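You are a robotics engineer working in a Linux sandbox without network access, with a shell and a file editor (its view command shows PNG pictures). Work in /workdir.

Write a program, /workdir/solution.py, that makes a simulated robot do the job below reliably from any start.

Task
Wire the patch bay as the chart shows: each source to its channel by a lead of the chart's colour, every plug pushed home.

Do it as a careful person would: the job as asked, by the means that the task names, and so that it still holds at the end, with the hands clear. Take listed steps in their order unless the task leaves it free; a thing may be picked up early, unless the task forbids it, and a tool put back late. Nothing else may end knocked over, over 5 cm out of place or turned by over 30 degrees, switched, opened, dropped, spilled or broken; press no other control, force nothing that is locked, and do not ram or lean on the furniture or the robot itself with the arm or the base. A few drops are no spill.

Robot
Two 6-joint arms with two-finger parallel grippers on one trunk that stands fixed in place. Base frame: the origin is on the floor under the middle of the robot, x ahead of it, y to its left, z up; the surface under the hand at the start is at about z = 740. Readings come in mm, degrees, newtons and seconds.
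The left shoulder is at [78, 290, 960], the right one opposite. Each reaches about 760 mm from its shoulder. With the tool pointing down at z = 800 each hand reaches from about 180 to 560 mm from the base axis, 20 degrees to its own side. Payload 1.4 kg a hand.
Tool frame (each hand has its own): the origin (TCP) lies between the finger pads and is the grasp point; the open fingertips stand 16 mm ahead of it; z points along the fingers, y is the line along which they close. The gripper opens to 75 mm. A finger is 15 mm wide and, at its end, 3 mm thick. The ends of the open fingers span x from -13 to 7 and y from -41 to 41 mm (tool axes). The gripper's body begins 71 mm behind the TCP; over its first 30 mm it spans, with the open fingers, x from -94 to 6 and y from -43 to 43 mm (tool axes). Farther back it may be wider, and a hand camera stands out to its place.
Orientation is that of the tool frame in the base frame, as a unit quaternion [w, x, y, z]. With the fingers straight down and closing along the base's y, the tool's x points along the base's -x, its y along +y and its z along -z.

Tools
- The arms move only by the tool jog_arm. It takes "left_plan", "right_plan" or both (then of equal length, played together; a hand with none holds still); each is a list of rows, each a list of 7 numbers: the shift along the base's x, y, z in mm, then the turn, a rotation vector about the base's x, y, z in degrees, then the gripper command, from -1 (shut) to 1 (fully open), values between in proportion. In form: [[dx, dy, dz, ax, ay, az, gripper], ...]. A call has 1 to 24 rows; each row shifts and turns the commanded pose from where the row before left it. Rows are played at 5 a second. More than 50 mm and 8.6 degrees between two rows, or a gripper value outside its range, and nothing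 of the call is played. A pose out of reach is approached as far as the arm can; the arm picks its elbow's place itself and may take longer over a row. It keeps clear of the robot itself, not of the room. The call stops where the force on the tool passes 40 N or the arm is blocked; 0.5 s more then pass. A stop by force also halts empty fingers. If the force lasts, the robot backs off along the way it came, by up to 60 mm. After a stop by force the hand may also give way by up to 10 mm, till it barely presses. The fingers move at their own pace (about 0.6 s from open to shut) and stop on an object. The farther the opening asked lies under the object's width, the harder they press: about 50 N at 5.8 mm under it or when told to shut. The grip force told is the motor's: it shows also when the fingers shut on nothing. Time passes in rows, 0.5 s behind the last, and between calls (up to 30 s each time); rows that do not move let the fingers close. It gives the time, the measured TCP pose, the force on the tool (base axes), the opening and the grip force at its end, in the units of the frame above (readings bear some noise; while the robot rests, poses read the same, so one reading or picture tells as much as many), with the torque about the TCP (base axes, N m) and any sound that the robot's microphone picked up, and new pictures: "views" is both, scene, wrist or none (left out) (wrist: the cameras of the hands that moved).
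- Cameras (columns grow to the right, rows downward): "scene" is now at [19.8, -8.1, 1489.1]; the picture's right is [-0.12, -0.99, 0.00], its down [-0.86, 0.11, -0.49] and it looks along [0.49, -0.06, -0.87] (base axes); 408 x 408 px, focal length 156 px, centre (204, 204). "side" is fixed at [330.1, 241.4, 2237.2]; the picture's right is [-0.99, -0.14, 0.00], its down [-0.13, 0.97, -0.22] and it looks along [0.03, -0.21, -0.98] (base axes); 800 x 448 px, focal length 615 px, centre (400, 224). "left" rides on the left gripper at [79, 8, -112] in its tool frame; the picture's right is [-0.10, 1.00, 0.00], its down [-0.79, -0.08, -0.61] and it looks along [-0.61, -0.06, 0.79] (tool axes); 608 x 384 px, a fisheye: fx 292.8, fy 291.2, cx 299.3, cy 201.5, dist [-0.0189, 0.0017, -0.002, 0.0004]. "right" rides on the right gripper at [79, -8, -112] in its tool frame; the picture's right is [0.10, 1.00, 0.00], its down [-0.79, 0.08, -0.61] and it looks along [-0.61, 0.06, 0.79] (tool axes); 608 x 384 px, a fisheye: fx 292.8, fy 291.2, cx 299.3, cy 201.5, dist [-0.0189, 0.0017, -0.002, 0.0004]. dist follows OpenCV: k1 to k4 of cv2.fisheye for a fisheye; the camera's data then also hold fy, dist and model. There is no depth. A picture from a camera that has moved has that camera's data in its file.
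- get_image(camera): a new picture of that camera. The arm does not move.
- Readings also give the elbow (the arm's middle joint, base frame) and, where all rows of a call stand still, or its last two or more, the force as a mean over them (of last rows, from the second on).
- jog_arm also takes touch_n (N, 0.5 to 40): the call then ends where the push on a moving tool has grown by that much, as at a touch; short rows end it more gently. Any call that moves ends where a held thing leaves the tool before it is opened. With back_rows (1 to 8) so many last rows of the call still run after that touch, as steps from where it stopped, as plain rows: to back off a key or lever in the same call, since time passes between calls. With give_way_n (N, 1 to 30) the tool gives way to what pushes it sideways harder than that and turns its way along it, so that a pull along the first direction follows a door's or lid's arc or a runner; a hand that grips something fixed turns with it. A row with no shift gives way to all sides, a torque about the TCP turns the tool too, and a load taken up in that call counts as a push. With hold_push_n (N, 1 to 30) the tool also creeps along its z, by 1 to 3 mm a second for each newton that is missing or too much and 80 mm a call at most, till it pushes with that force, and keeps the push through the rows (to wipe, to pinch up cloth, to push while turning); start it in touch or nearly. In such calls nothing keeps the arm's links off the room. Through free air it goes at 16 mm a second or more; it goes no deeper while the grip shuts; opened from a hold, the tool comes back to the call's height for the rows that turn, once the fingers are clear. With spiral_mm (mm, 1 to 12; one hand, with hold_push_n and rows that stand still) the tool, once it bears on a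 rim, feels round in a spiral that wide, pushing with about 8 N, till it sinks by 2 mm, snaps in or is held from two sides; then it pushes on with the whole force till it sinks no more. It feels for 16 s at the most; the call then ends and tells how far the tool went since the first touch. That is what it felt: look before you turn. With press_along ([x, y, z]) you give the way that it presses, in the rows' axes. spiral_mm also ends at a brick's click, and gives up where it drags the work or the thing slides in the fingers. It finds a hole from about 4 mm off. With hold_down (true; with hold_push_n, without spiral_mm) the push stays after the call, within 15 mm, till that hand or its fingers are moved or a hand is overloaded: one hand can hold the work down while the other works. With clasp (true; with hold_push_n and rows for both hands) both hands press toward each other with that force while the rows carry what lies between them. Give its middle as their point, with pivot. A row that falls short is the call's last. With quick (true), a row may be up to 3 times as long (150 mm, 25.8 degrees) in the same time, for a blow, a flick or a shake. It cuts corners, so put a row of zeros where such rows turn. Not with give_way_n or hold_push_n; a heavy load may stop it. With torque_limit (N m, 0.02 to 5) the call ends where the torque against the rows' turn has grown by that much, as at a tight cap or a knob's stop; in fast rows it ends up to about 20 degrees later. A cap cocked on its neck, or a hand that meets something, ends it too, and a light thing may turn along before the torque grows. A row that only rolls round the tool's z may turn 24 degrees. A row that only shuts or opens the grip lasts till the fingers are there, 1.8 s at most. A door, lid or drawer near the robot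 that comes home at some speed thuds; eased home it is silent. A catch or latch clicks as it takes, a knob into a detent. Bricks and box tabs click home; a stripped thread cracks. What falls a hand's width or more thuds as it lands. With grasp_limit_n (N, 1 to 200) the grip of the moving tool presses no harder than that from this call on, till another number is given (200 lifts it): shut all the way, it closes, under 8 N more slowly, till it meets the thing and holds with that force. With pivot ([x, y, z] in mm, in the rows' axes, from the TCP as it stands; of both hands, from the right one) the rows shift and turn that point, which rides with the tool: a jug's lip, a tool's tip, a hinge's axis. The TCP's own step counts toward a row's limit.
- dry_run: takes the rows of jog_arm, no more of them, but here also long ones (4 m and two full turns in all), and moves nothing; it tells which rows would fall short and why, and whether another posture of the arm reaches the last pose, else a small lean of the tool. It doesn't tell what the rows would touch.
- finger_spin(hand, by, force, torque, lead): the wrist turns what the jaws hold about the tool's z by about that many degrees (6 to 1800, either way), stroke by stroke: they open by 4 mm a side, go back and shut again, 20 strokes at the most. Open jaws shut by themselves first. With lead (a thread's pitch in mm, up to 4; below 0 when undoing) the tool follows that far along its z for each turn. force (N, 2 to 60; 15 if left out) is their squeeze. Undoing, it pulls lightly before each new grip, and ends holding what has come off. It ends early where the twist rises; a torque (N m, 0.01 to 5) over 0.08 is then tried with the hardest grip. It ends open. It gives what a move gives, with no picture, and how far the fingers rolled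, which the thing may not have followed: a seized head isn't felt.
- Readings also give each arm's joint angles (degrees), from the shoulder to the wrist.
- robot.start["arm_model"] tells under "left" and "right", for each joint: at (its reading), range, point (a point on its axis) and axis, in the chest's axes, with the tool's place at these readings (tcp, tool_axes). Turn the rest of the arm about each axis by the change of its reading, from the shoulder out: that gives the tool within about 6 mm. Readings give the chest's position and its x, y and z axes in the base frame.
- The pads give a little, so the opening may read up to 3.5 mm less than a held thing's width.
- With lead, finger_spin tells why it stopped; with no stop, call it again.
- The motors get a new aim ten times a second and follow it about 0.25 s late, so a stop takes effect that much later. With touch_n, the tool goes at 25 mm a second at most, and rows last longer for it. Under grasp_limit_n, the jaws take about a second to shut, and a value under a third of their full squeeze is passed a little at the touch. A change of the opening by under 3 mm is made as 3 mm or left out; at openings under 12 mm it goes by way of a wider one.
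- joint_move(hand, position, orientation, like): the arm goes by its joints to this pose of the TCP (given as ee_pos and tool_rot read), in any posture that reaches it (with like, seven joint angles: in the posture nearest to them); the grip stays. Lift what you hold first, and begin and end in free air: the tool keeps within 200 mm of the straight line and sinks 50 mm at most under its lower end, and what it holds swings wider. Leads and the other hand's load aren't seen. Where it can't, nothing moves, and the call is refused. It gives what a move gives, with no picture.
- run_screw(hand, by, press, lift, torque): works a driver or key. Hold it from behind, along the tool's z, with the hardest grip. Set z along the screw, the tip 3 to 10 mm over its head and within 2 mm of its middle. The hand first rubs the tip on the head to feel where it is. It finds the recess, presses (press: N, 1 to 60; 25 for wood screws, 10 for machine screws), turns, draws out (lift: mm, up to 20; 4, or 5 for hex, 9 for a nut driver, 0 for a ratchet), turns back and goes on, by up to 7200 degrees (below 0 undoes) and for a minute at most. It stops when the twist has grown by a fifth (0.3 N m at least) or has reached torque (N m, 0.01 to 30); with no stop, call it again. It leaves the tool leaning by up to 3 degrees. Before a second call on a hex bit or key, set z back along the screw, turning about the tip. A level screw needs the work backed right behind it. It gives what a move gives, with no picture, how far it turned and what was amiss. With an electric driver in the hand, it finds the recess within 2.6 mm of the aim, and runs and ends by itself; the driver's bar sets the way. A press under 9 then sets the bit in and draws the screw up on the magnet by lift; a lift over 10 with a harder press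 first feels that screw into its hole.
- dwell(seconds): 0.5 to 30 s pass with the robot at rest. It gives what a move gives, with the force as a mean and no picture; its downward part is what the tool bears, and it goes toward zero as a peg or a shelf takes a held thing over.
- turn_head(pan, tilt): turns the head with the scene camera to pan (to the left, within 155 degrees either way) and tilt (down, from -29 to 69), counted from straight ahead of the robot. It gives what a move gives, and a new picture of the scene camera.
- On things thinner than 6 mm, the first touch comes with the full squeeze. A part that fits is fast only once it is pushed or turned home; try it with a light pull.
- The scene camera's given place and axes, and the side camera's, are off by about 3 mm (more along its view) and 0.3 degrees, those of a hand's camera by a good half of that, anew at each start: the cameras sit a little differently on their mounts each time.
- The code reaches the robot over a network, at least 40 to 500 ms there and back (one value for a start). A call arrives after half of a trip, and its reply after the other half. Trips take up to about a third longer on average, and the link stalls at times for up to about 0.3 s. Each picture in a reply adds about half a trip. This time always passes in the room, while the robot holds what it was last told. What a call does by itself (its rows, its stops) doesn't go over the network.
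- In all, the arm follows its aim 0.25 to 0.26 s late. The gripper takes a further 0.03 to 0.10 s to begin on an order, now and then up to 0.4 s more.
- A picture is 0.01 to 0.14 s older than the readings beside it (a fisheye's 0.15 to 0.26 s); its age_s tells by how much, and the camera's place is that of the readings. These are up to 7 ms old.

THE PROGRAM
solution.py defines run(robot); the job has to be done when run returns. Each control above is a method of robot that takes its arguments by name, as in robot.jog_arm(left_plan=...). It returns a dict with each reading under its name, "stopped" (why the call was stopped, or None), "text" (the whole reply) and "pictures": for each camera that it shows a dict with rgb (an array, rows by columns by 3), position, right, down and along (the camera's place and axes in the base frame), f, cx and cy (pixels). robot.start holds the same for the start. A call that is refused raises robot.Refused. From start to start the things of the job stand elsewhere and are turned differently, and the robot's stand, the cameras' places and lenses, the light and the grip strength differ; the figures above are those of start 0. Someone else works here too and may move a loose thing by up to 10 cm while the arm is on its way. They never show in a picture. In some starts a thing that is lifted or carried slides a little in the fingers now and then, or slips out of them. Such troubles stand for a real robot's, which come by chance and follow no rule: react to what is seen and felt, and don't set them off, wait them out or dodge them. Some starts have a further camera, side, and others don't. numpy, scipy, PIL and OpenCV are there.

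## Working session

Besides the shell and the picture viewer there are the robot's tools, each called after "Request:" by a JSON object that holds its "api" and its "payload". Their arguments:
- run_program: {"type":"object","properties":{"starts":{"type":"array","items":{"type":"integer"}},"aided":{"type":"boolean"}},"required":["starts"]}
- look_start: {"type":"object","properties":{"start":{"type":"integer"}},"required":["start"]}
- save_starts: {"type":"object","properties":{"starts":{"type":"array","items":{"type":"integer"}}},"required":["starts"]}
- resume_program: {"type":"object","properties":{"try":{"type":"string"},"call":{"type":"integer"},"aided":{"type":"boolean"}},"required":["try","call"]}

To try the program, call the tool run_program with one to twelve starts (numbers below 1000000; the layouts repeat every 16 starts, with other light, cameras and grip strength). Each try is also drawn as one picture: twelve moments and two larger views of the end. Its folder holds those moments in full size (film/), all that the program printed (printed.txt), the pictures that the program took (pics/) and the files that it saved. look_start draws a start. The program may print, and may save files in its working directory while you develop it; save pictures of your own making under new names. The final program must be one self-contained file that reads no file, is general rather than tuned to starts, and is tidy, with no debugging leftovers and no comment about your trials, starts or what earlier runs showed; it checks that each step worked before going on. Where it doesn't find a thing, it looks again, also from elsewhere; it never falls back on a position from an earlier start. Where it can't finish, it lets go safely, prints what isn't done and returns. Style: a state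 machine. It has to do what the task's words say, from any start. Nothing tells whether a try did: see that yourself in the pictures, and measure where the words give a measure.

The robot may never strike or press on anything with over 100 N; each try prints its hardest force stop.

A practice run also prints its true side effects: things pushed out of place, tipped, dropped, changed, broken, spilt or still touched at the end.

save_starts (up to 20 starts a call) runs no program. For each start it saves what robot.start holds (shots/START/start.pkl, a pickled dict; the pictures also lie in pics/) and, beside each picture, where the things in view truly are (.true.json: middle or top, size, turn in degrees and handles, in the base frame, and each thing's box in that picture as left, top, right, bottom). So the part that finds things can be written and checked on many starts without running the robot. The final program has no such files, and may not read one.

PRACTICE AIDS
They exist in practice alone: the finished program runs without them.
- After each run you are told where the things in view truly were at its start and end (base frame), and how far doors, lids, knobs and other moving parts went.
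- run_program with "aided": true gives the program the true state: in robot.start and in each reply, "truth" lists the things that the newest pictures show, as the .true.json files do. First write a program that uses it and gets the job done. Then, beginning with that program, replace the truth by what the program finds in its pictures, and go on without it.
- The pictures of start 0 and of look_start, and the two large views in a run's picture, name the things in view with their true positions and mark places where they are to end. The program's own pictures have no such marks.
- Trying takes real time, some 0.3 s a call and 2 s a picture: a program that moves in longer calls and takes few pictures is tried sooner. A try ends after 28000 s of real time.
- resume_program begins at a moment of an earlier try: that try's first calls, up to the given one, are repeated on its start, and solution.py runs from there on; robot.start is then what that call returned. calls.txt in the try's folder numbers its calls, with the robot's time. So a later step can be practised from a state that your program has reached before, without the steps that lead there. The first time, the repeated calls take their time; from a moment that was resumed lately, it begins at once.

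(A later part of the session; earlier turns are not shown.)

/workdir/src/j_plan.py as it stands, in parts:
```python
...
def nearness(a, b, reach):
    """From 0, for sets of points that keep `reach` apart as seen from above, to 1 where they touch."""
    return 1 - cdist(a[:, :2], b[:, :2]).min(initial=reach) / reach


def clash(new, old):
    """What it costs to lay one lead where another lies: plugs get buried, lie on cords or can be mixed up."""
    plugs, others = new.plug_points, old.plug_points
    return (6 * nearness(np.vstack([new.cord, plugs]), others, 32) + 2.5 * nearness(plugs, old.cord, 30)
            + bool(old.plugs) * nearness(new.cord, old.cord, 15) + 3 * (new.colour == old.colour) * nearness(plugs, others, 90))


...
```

View /workdir/work/m.png

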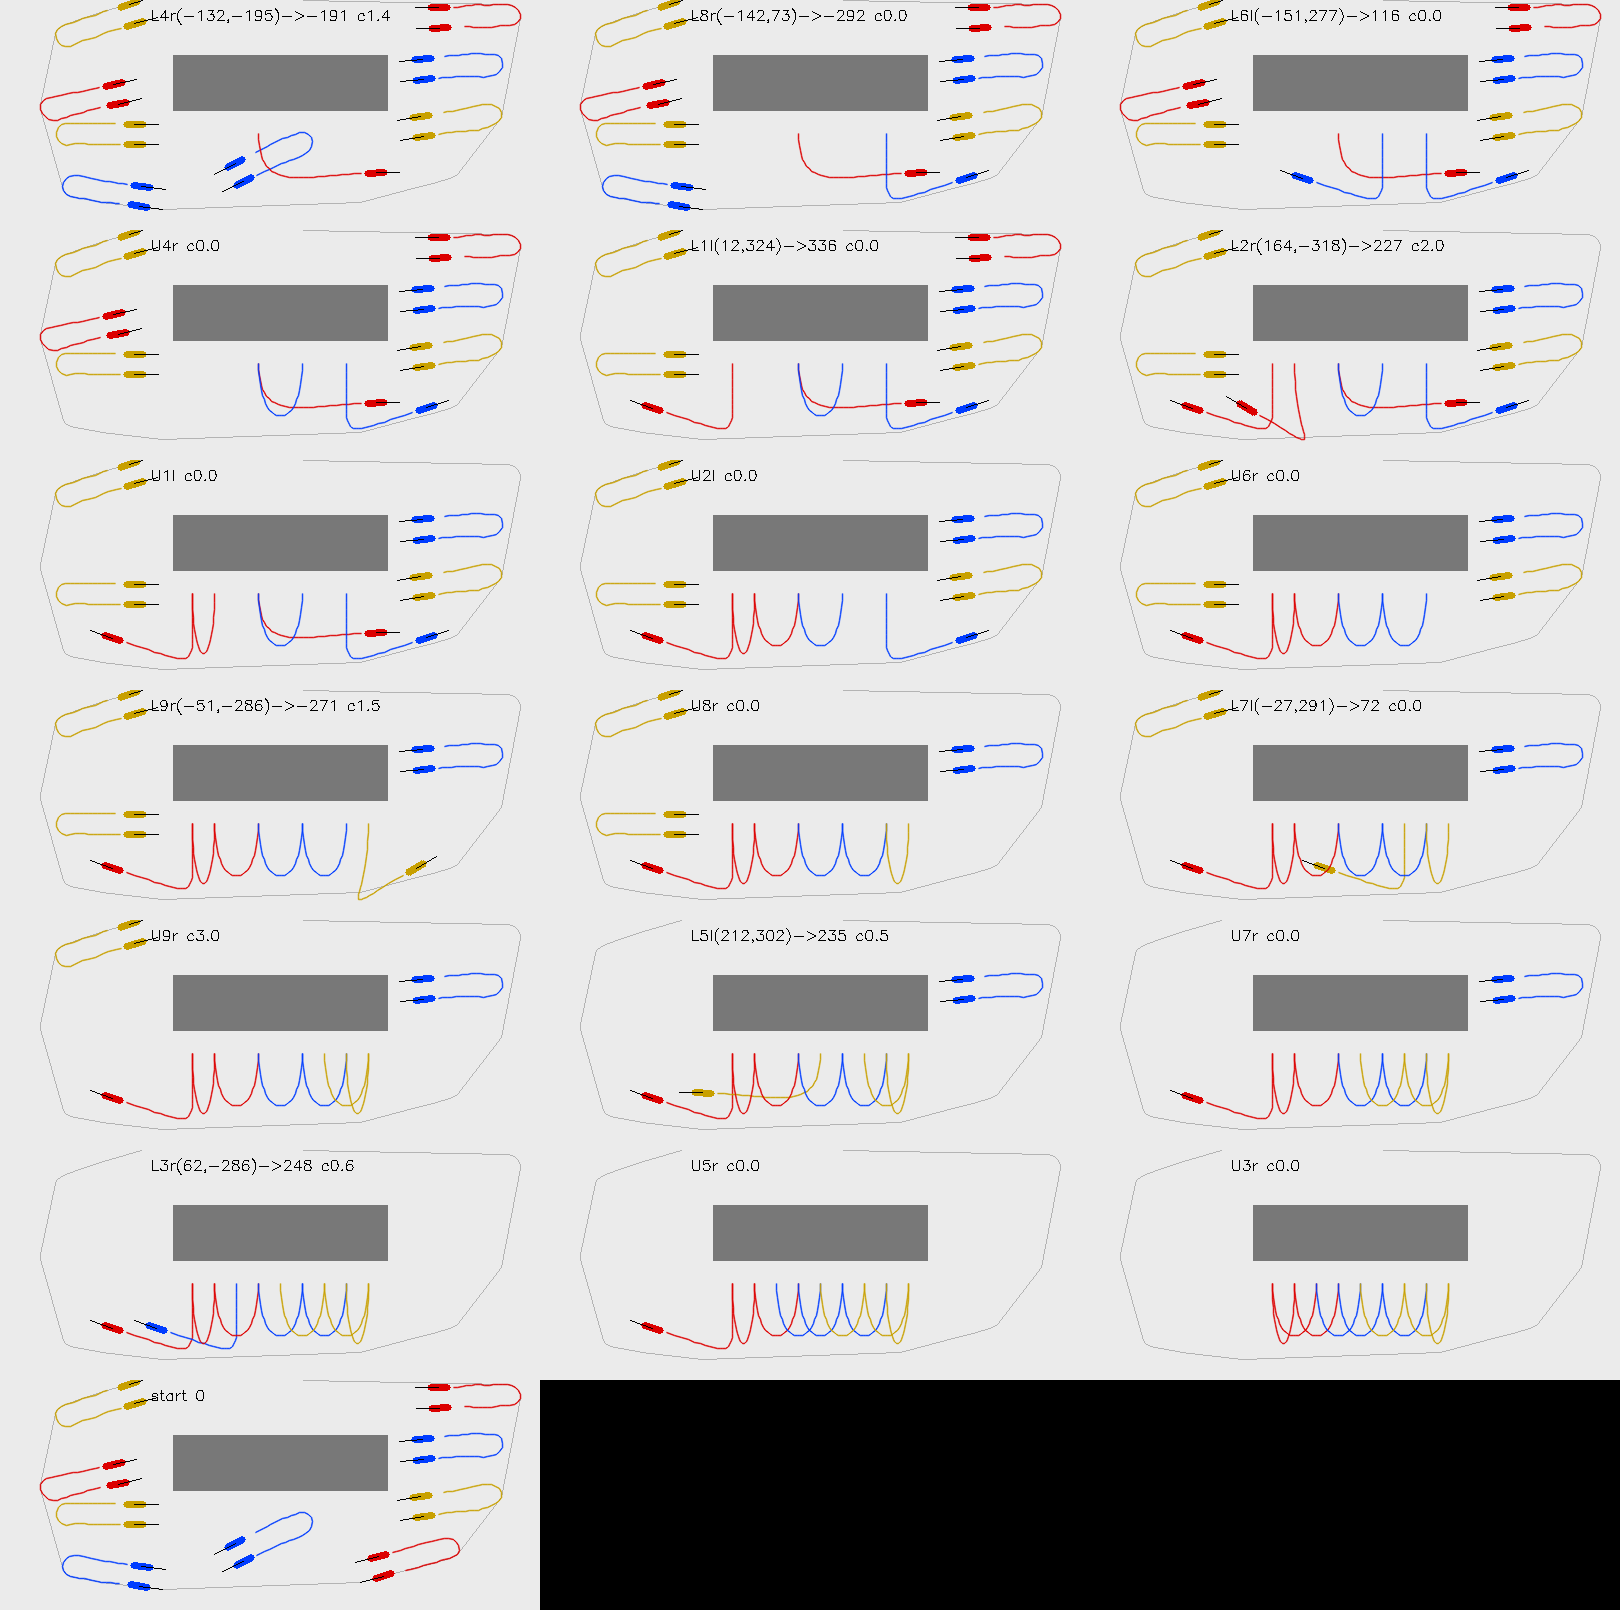

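```bash
cd /workdir && python3 - <<'EOF'
p='src/j_plan.py'; s=open(p).read()
s=s.replace("+ bool(old.plugs) * nearness(new.cord, old.cord, 15) + 3 * (new.colour == old.colour) * nearness(plugs, others, 90))",
"+ bool(old.plugs) * (4 if old.jack is None else 1.5) * nearness(new.cord, old.cord, 15)\n            + 3 * (new.colour == old.colour) * nearness(plugs, others, 90))")
open(p,'w').write(s)
EOF
python3 work/t37.py 0 1 2 3 4 5 6 7 8 9 10 11 12 13
```

```text
0 [466.53 -89.09 740.  ] U1l U2rl U3rl U4rl U5rl U6rl U7rl U8r U9r L1rl L2rl L3rl L4rl L5rl L6rl L7rl L8r L9r
   7s L8r(-142,73)->103 c0.0 | L1r(-132,-195)->16 c1.2 | L9r(-51,-286)->-271 c1.5 | U8r c0.0 | L6r(62,-286)->-279 c0.9 | U6r c0.0 | L3l(-151,277)->323 c0.2 | U3l c0.0 | L7l(-27,291)->7 c0.0 | U9r c0.0 | L5l(212,302)->95 c0.3 | U7r c2.4 | U5r c0.0 | L2r(164,-318)->227 c2.0 | U1l c0.0 | L4l(12,324)->279 c0.2 | U2r c0.0 | U4r c0.0
1 [459.17 -93.55 740.  ] U1l U2rl U3rl U4rl U5rl U6rl U7rl U8r U9r L1rl L2rl L3rl L4rl L5rl L6rl L7rl L8r L9r
   11s L3l(-201,185)->323 c0.0 | L1l(-78,191)->81 c0.0 | U3l c0.0 | L2r(133,-279)->37 c0.3 | U1l c0.0 | L4r(-156,-213)->-116 c6.8 | U2l c0.0 | L6r(-103,-92)->-139 c0.4 | U4r c0.0 | L8r(64,-296)->-37 c3.0 | U6r c2.4 | shift y(-95,-242) r(5,0,-10) c6.5->(-150,240,98) | L9r(-150,240)->-16 c2.1 | U8r c3.0 | L7l(-74,333)->7 c0.1 | U9r c3.0 | L5r(-76,-245)->-235 c8.0 | U7r c0.3 | U5r c0.0
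2 [ 470.9  -142.51  740.  ] U1l U2rl U3rl U4rl U5rl U6r U7r U8r U9r L1rl L2rl L3rl L4rl L5rl L6rl L7r L8r L9r
   14s L3r(-95,48)->-72 c0.0 | L5l(-141,176)->235 c0.2 | U5l c0.0 | L1r(-130,-189)->-59 c3.7 | U3l c0.0 | shift r(156,-288) r(20,20,-150) c7.2->(-150,-210,-83) | L2r(-150,-210)->-103 c0.0 | U1l c0.0 | L4l(-2,300)->-51 c1.4 | U2l c0.0 | shift b(-188,272) l(20,0,0) c1.4->(-125,-30,-43) | L6r(-125,-30)->-139 c0.0 | U4r c0.0 | L8r(81,-331)->-292 c1.4 | U6r c0.0 | L9r(-86,-269)->-271 c1.7 | U8r c0.0 | shift y(143,318) l(35,0,0) c4.1->(-125,390,36) | L7r(-125,390)->-248 c0.0 | U9r c0.0 | U7r c0.0
3 [484.8  -32.87 740.  ] U1l U2rl U3rl U4rl U5rl U6rl U7rl U8r U9r L1rl L2rl L3rl L4rl L5rl L6rl L7rl L8rl L9r
   10s L3r(-116,96)->-7 c0.0 | L5l(-12,239)->235 c0.2 | U5l c0.0 | L1r(-159,-157)->-59 c0.2 | U3l c0.0 | L2l(21,289)->-103 c0.0 | U1l c0.0 | L4r(140,-311)->-51 c0.6 | U2l c0.0 | L6l(-136,265)->-139 c1.3 | U4l c0.0 | L8r(66,-284)->-227 c0.3 | U6r c0.0 | L9r(-7,-291)->-271 c0.3 | U8r c0.0 | shift y(232,272) l(35,20,20) c7.1->(-150,-239,-59) | L7r(-150,-239)->-247 c0.2 | U9r c0.0 | U7r c0.0
4 [ 485.68 -138.9   740.  ] U1l U2rl U3rl U4rl U5rl U6r U7r U8r U9r L1rl L2rl L3rl L4rl L5rl L6r L7r L8r L9r
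   8s L6r(-107,-6)->-278 c0.3 | L3l(-174,271)->-7 c0.0 | L1l(-106,165)->270 c0.0 | U3r c0.0 | L2r(138,-308)->291 c1.7 | U1l c1.0 | L4r(-208,-203)->278 c1.4 | U2r c0.0 | L5l(-22,336)->234 c0.2 | U5l c0.0 | U4r c0.4 | L9r(-113,-190)->-336 c1.2 | L8r(56,-295)->-226 c1.2 | U6r c0.0 | U8r c0.0 | shift y(128,315) l(20,10,0) c4.8->(-124,389,39) | L7r(-124,389)->-248 c0.0 | U9r c0.0 | U7r c0.0
5 [466.82   5.12 740.  ] U1l U2rl U3rl U4rl U5rl U6rl U7rl U8rl U9r L1rl L2rl L3rl L4rl L5rl L6rl L7rl L8rl L9r
   8s L3l(-92,254)->323 c1.2 | L1r(-152,-239)->80 c0.2 | U3l c0.0 | L8r(-113,-19)->27 c0.0 | L9r(-110,-241)->-270 c0.0 | U8r c0.0 | L6r(28,-313)->-278 c0.3 | U6r c0.0 | L7l(1,297)->6 c0.0 | U9r c0.0 | L5l(219,298)->95 c4.6 | U7r c2.4 | U5l c0.3 | L2l(54,313)->226 c0.9 | U1l c0.3 | L4r(129,-332)->203 c2.6 | U2r c0.0 | U4l c0.0
6 [ 500.88 -200.06  740.  ] U1l U2rl U3rl U4r U5r U6r U7r U8r U9r L1rl L2rl L3rl L4rl L5r L6r L7r L8r L9r
   8s L6r(-32,121)->-203 c0.4 | L3l(-118,246)->322 c0.0 | L1l(115,285)->80 c0.4 | U3l c0.0 | L2r(-80,-168)->37 c4.0 | U1l c0.0 | L4r(151,-314)->-115 c3.7 | U2r c0.0 | U4r c0.0 | L8r(30,-319)->-226 c3.9 | U6r c0.0 | L9r(-56,-287)->-271 c4.9 | U8r c0.0 | unknown yellow | U9r c0.0 | shift y(29,306) l(5,0,170) c2.8->(-100,269,82) | L5r(-100,269)->-234 c0.7 | U7r c0.0 | U5r c0.0
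7 [463.89 -19.51 740.  ] U1l U2rl U3rl U4rl U5rl U6rl U7rl U8rl U9r L1rl L2rl L3rl L4rl L5rl L6rl L7rl L8rl L9rl
   13s L3r(-121,66)->-72 c0.0 | L5l(-65,294)->235 c2.8 | U5l c0.0 | L1r(-111,-212)->-59 c0.2 | U3l c0.0 | shift r(172,-283) r(5,20,-180) c3.7->(-100,-330,-83) | L2r(-100,-330)->-103 c0.0 | U1l c0.0 | L4l(29,340)->-51 c0.2 | U2l c0.0 | L6l(-187,206)->-139 c2.6 | U4l c0.0 | L8r(121,-317)->-227 c1.1 | U6r c0.0 | L9r(50,-313)->-271 c1.5 | U8r c0.0 | L7l(221,293)->-183 c4.6 | U9r c3.3 | U7r c2.0
8 [450.15 -76.25 740.  ] U1l U2rl U3rl U4rl U5rl U6rl U7rl U8r U9r L1rl L2rl L3rl L4rl L5rl L6rl L7rl L8r L9r
   8s L6r(-57,118)->50 c0.2 | L4r(-115,-199)->-191 c0.2 | U4r c0.0 | L5l(-96,256)->-95 c0.2 | L3l(-142,188)->248 c2.1 | U5r c0.0 | L1l(44,314)->270 c1.7 | U3r c0.0 | L2r(183,-325)->227 c2.3 | U1l c0.6 | U2l c0.0 | L7l(181,314)->147 c0.2 | U7l c0.0 | L8r(71,-309)->-367 c0.7 | U6r c0.0 | L9r(-35,-325)->-336 c1.4 | U8r c0.0 | U9r c3.0
9 [ 485.   -176.36  740.  ] U1l U2rl U3rl U4rl U5r U6r U7r U8r U9r L1rl L2rl L3rl L4rl L5r L6r L7r L8r L9r
   15s L3l(-103,164)->247 c4.3 | L1r(-181,-198)->-59 c5.1 | U3l c0.0 | L2l(75,283)->36 c0.0 | U1l c0.0 | L6r(-36,-44)->-279 c0.0 | shift r(154,-292) r(20,-20,-20) c5.5->(-150,-30,80) | L4r(-150,-30)->-51 c0.0 | U2r c0.0 | U4r c0.0 | L8r(52,-334)->-292 c1.6 | U6r c0.0 | L9r(-13,-325)->-271 c1.2 | U8r c0.0 | shift y(154,327) l(35,10,20) c10.3->(-150,-60,-59) | shift y(-168,237) r(5,0,10) c3.5->(-100,-330,-79) | L7r(-150,-60)->-248 c2.3 | U9r c1.4 | L5r(-132,254)->-235 c7.1 | U7r c3.0 | U5r c0.0
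10 [502.88   0.43 740.  ] U1l U2rl U3rl U4rl U5rl U6rl U7rl U8rl U9r L1rl L2rl L3rl L4rl L5rl L6rl L7rl L8rl L9r
   9s L1l(49,298)->336 c0.9 | L6r(-152,66)->-204 c0.0 | L2r(-63,-145)->37 c0.0 | U1l c0.0 | L4r(111,-338)->-116 c1.7 | U2l c0.0 | U4r c0.0 | L8r(64,-290)->-226 c0.4 | U6r c0.0 | L9r(-32,-270)->-271 c2.0 | U8r c0.0 | L7l(-8,287)->72 c0.0 | U9r c3.0 | L5l(205,287)->95 c0.3 | U7r c3.0 | L3l(-132,260)->247 c0.6 | U5r c0.0 | U3l c0.0
11 [ 445.55 -186.81  740.  ] U1l U2rl U3rl U4rl U5rl U6r U7r U8r U9r L1rl L2rl L3rl L4rl L5rl L6r L7r L8r L9r
   11s L8r(-67,43)->-292 c0.6 | L3l(-76,178)->-7 c0.1 | shift r(290,-276) r(20,-30,-10) c7.3->(-99,0,-66) | L1r(-99,0)->271 c0.0 | U3r c0.0 | L2r(-69,-216)->292 c1.7 | U1l c0.9 | L4l(38,304)->279 c0.2 | U2r c0.0 | L5l(114,335)->234 c0.2 | U5l c0.0 | L6r(124,-306)->-139 c2.2 | U4r c3.0 | U6r c0.0 | L9r(-2,-295)->-335 c1.9 | U8r c0.0 | L7r(-60,302)->-323 c2.8 | U9r c0.0 | U7r c0.0
12 [445.94 -18.32 740.  ] U1l U2rl U3rl U4rl U5rl U6rl U7rl U8rl U9r L1rl L2rl L3rl L4rl L5rl L6rl L7rl L8rl L9rl
   9s L8r(-141,17)->-226 c0.6 | L9l(-82,275)->59 c0.0 | U8r c0.0 | L7l(103,293)->71 c0.0 | U9r c0.0 | L5r(62,-296)->94 c0.5 | U7r c0.0 | L3l(-157,246)->248 c0.0 | U5r c0.0 | L1r(-24,-286)->81 c1.2 | U3l c2.4 | L2r(214,-293)->-28 c1.6 | U1l c3.0 | L4l(53,306)->279 c0.4 | U2r c0.0 | L6r(90,-296)->191 c0.4 | U4r c1.7 | U6l c0.0
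13 [449.28 -18.46 740.  ] U1l U2rl U3rl U4rl U5rl U6rl U7rl U8rl U9r L1rl L2rl L3rl L4rl L5rl L6rl L7rl L8rl L9rl
   11s L3r(-133,-22)->-71 c0.0 | L5l(-133,183)->235 c0.2 | U5l c0.0 | L1r(-94,-187)->-59 c0.5 | U3l c0.0 | L2l(39,295)->-102 c0.3 | U1l c0.0 | L4r(235,-296)->-51 c6.3 | U2l c0.0 | L6l(-174,292)->-139 c0.5 | U4l c0.0 | L8r(151,-312)->-227 c1.5 | U6r c0.0 | shift y(204,323) l(5,10,10) c6.4->(-150,300,56) | L9r(-150,300)->-271 c2.4 | U8r c0.0 | L7r(38,-331)->-248 c2.1 | U9r c0.3 | U7r c0.0
```

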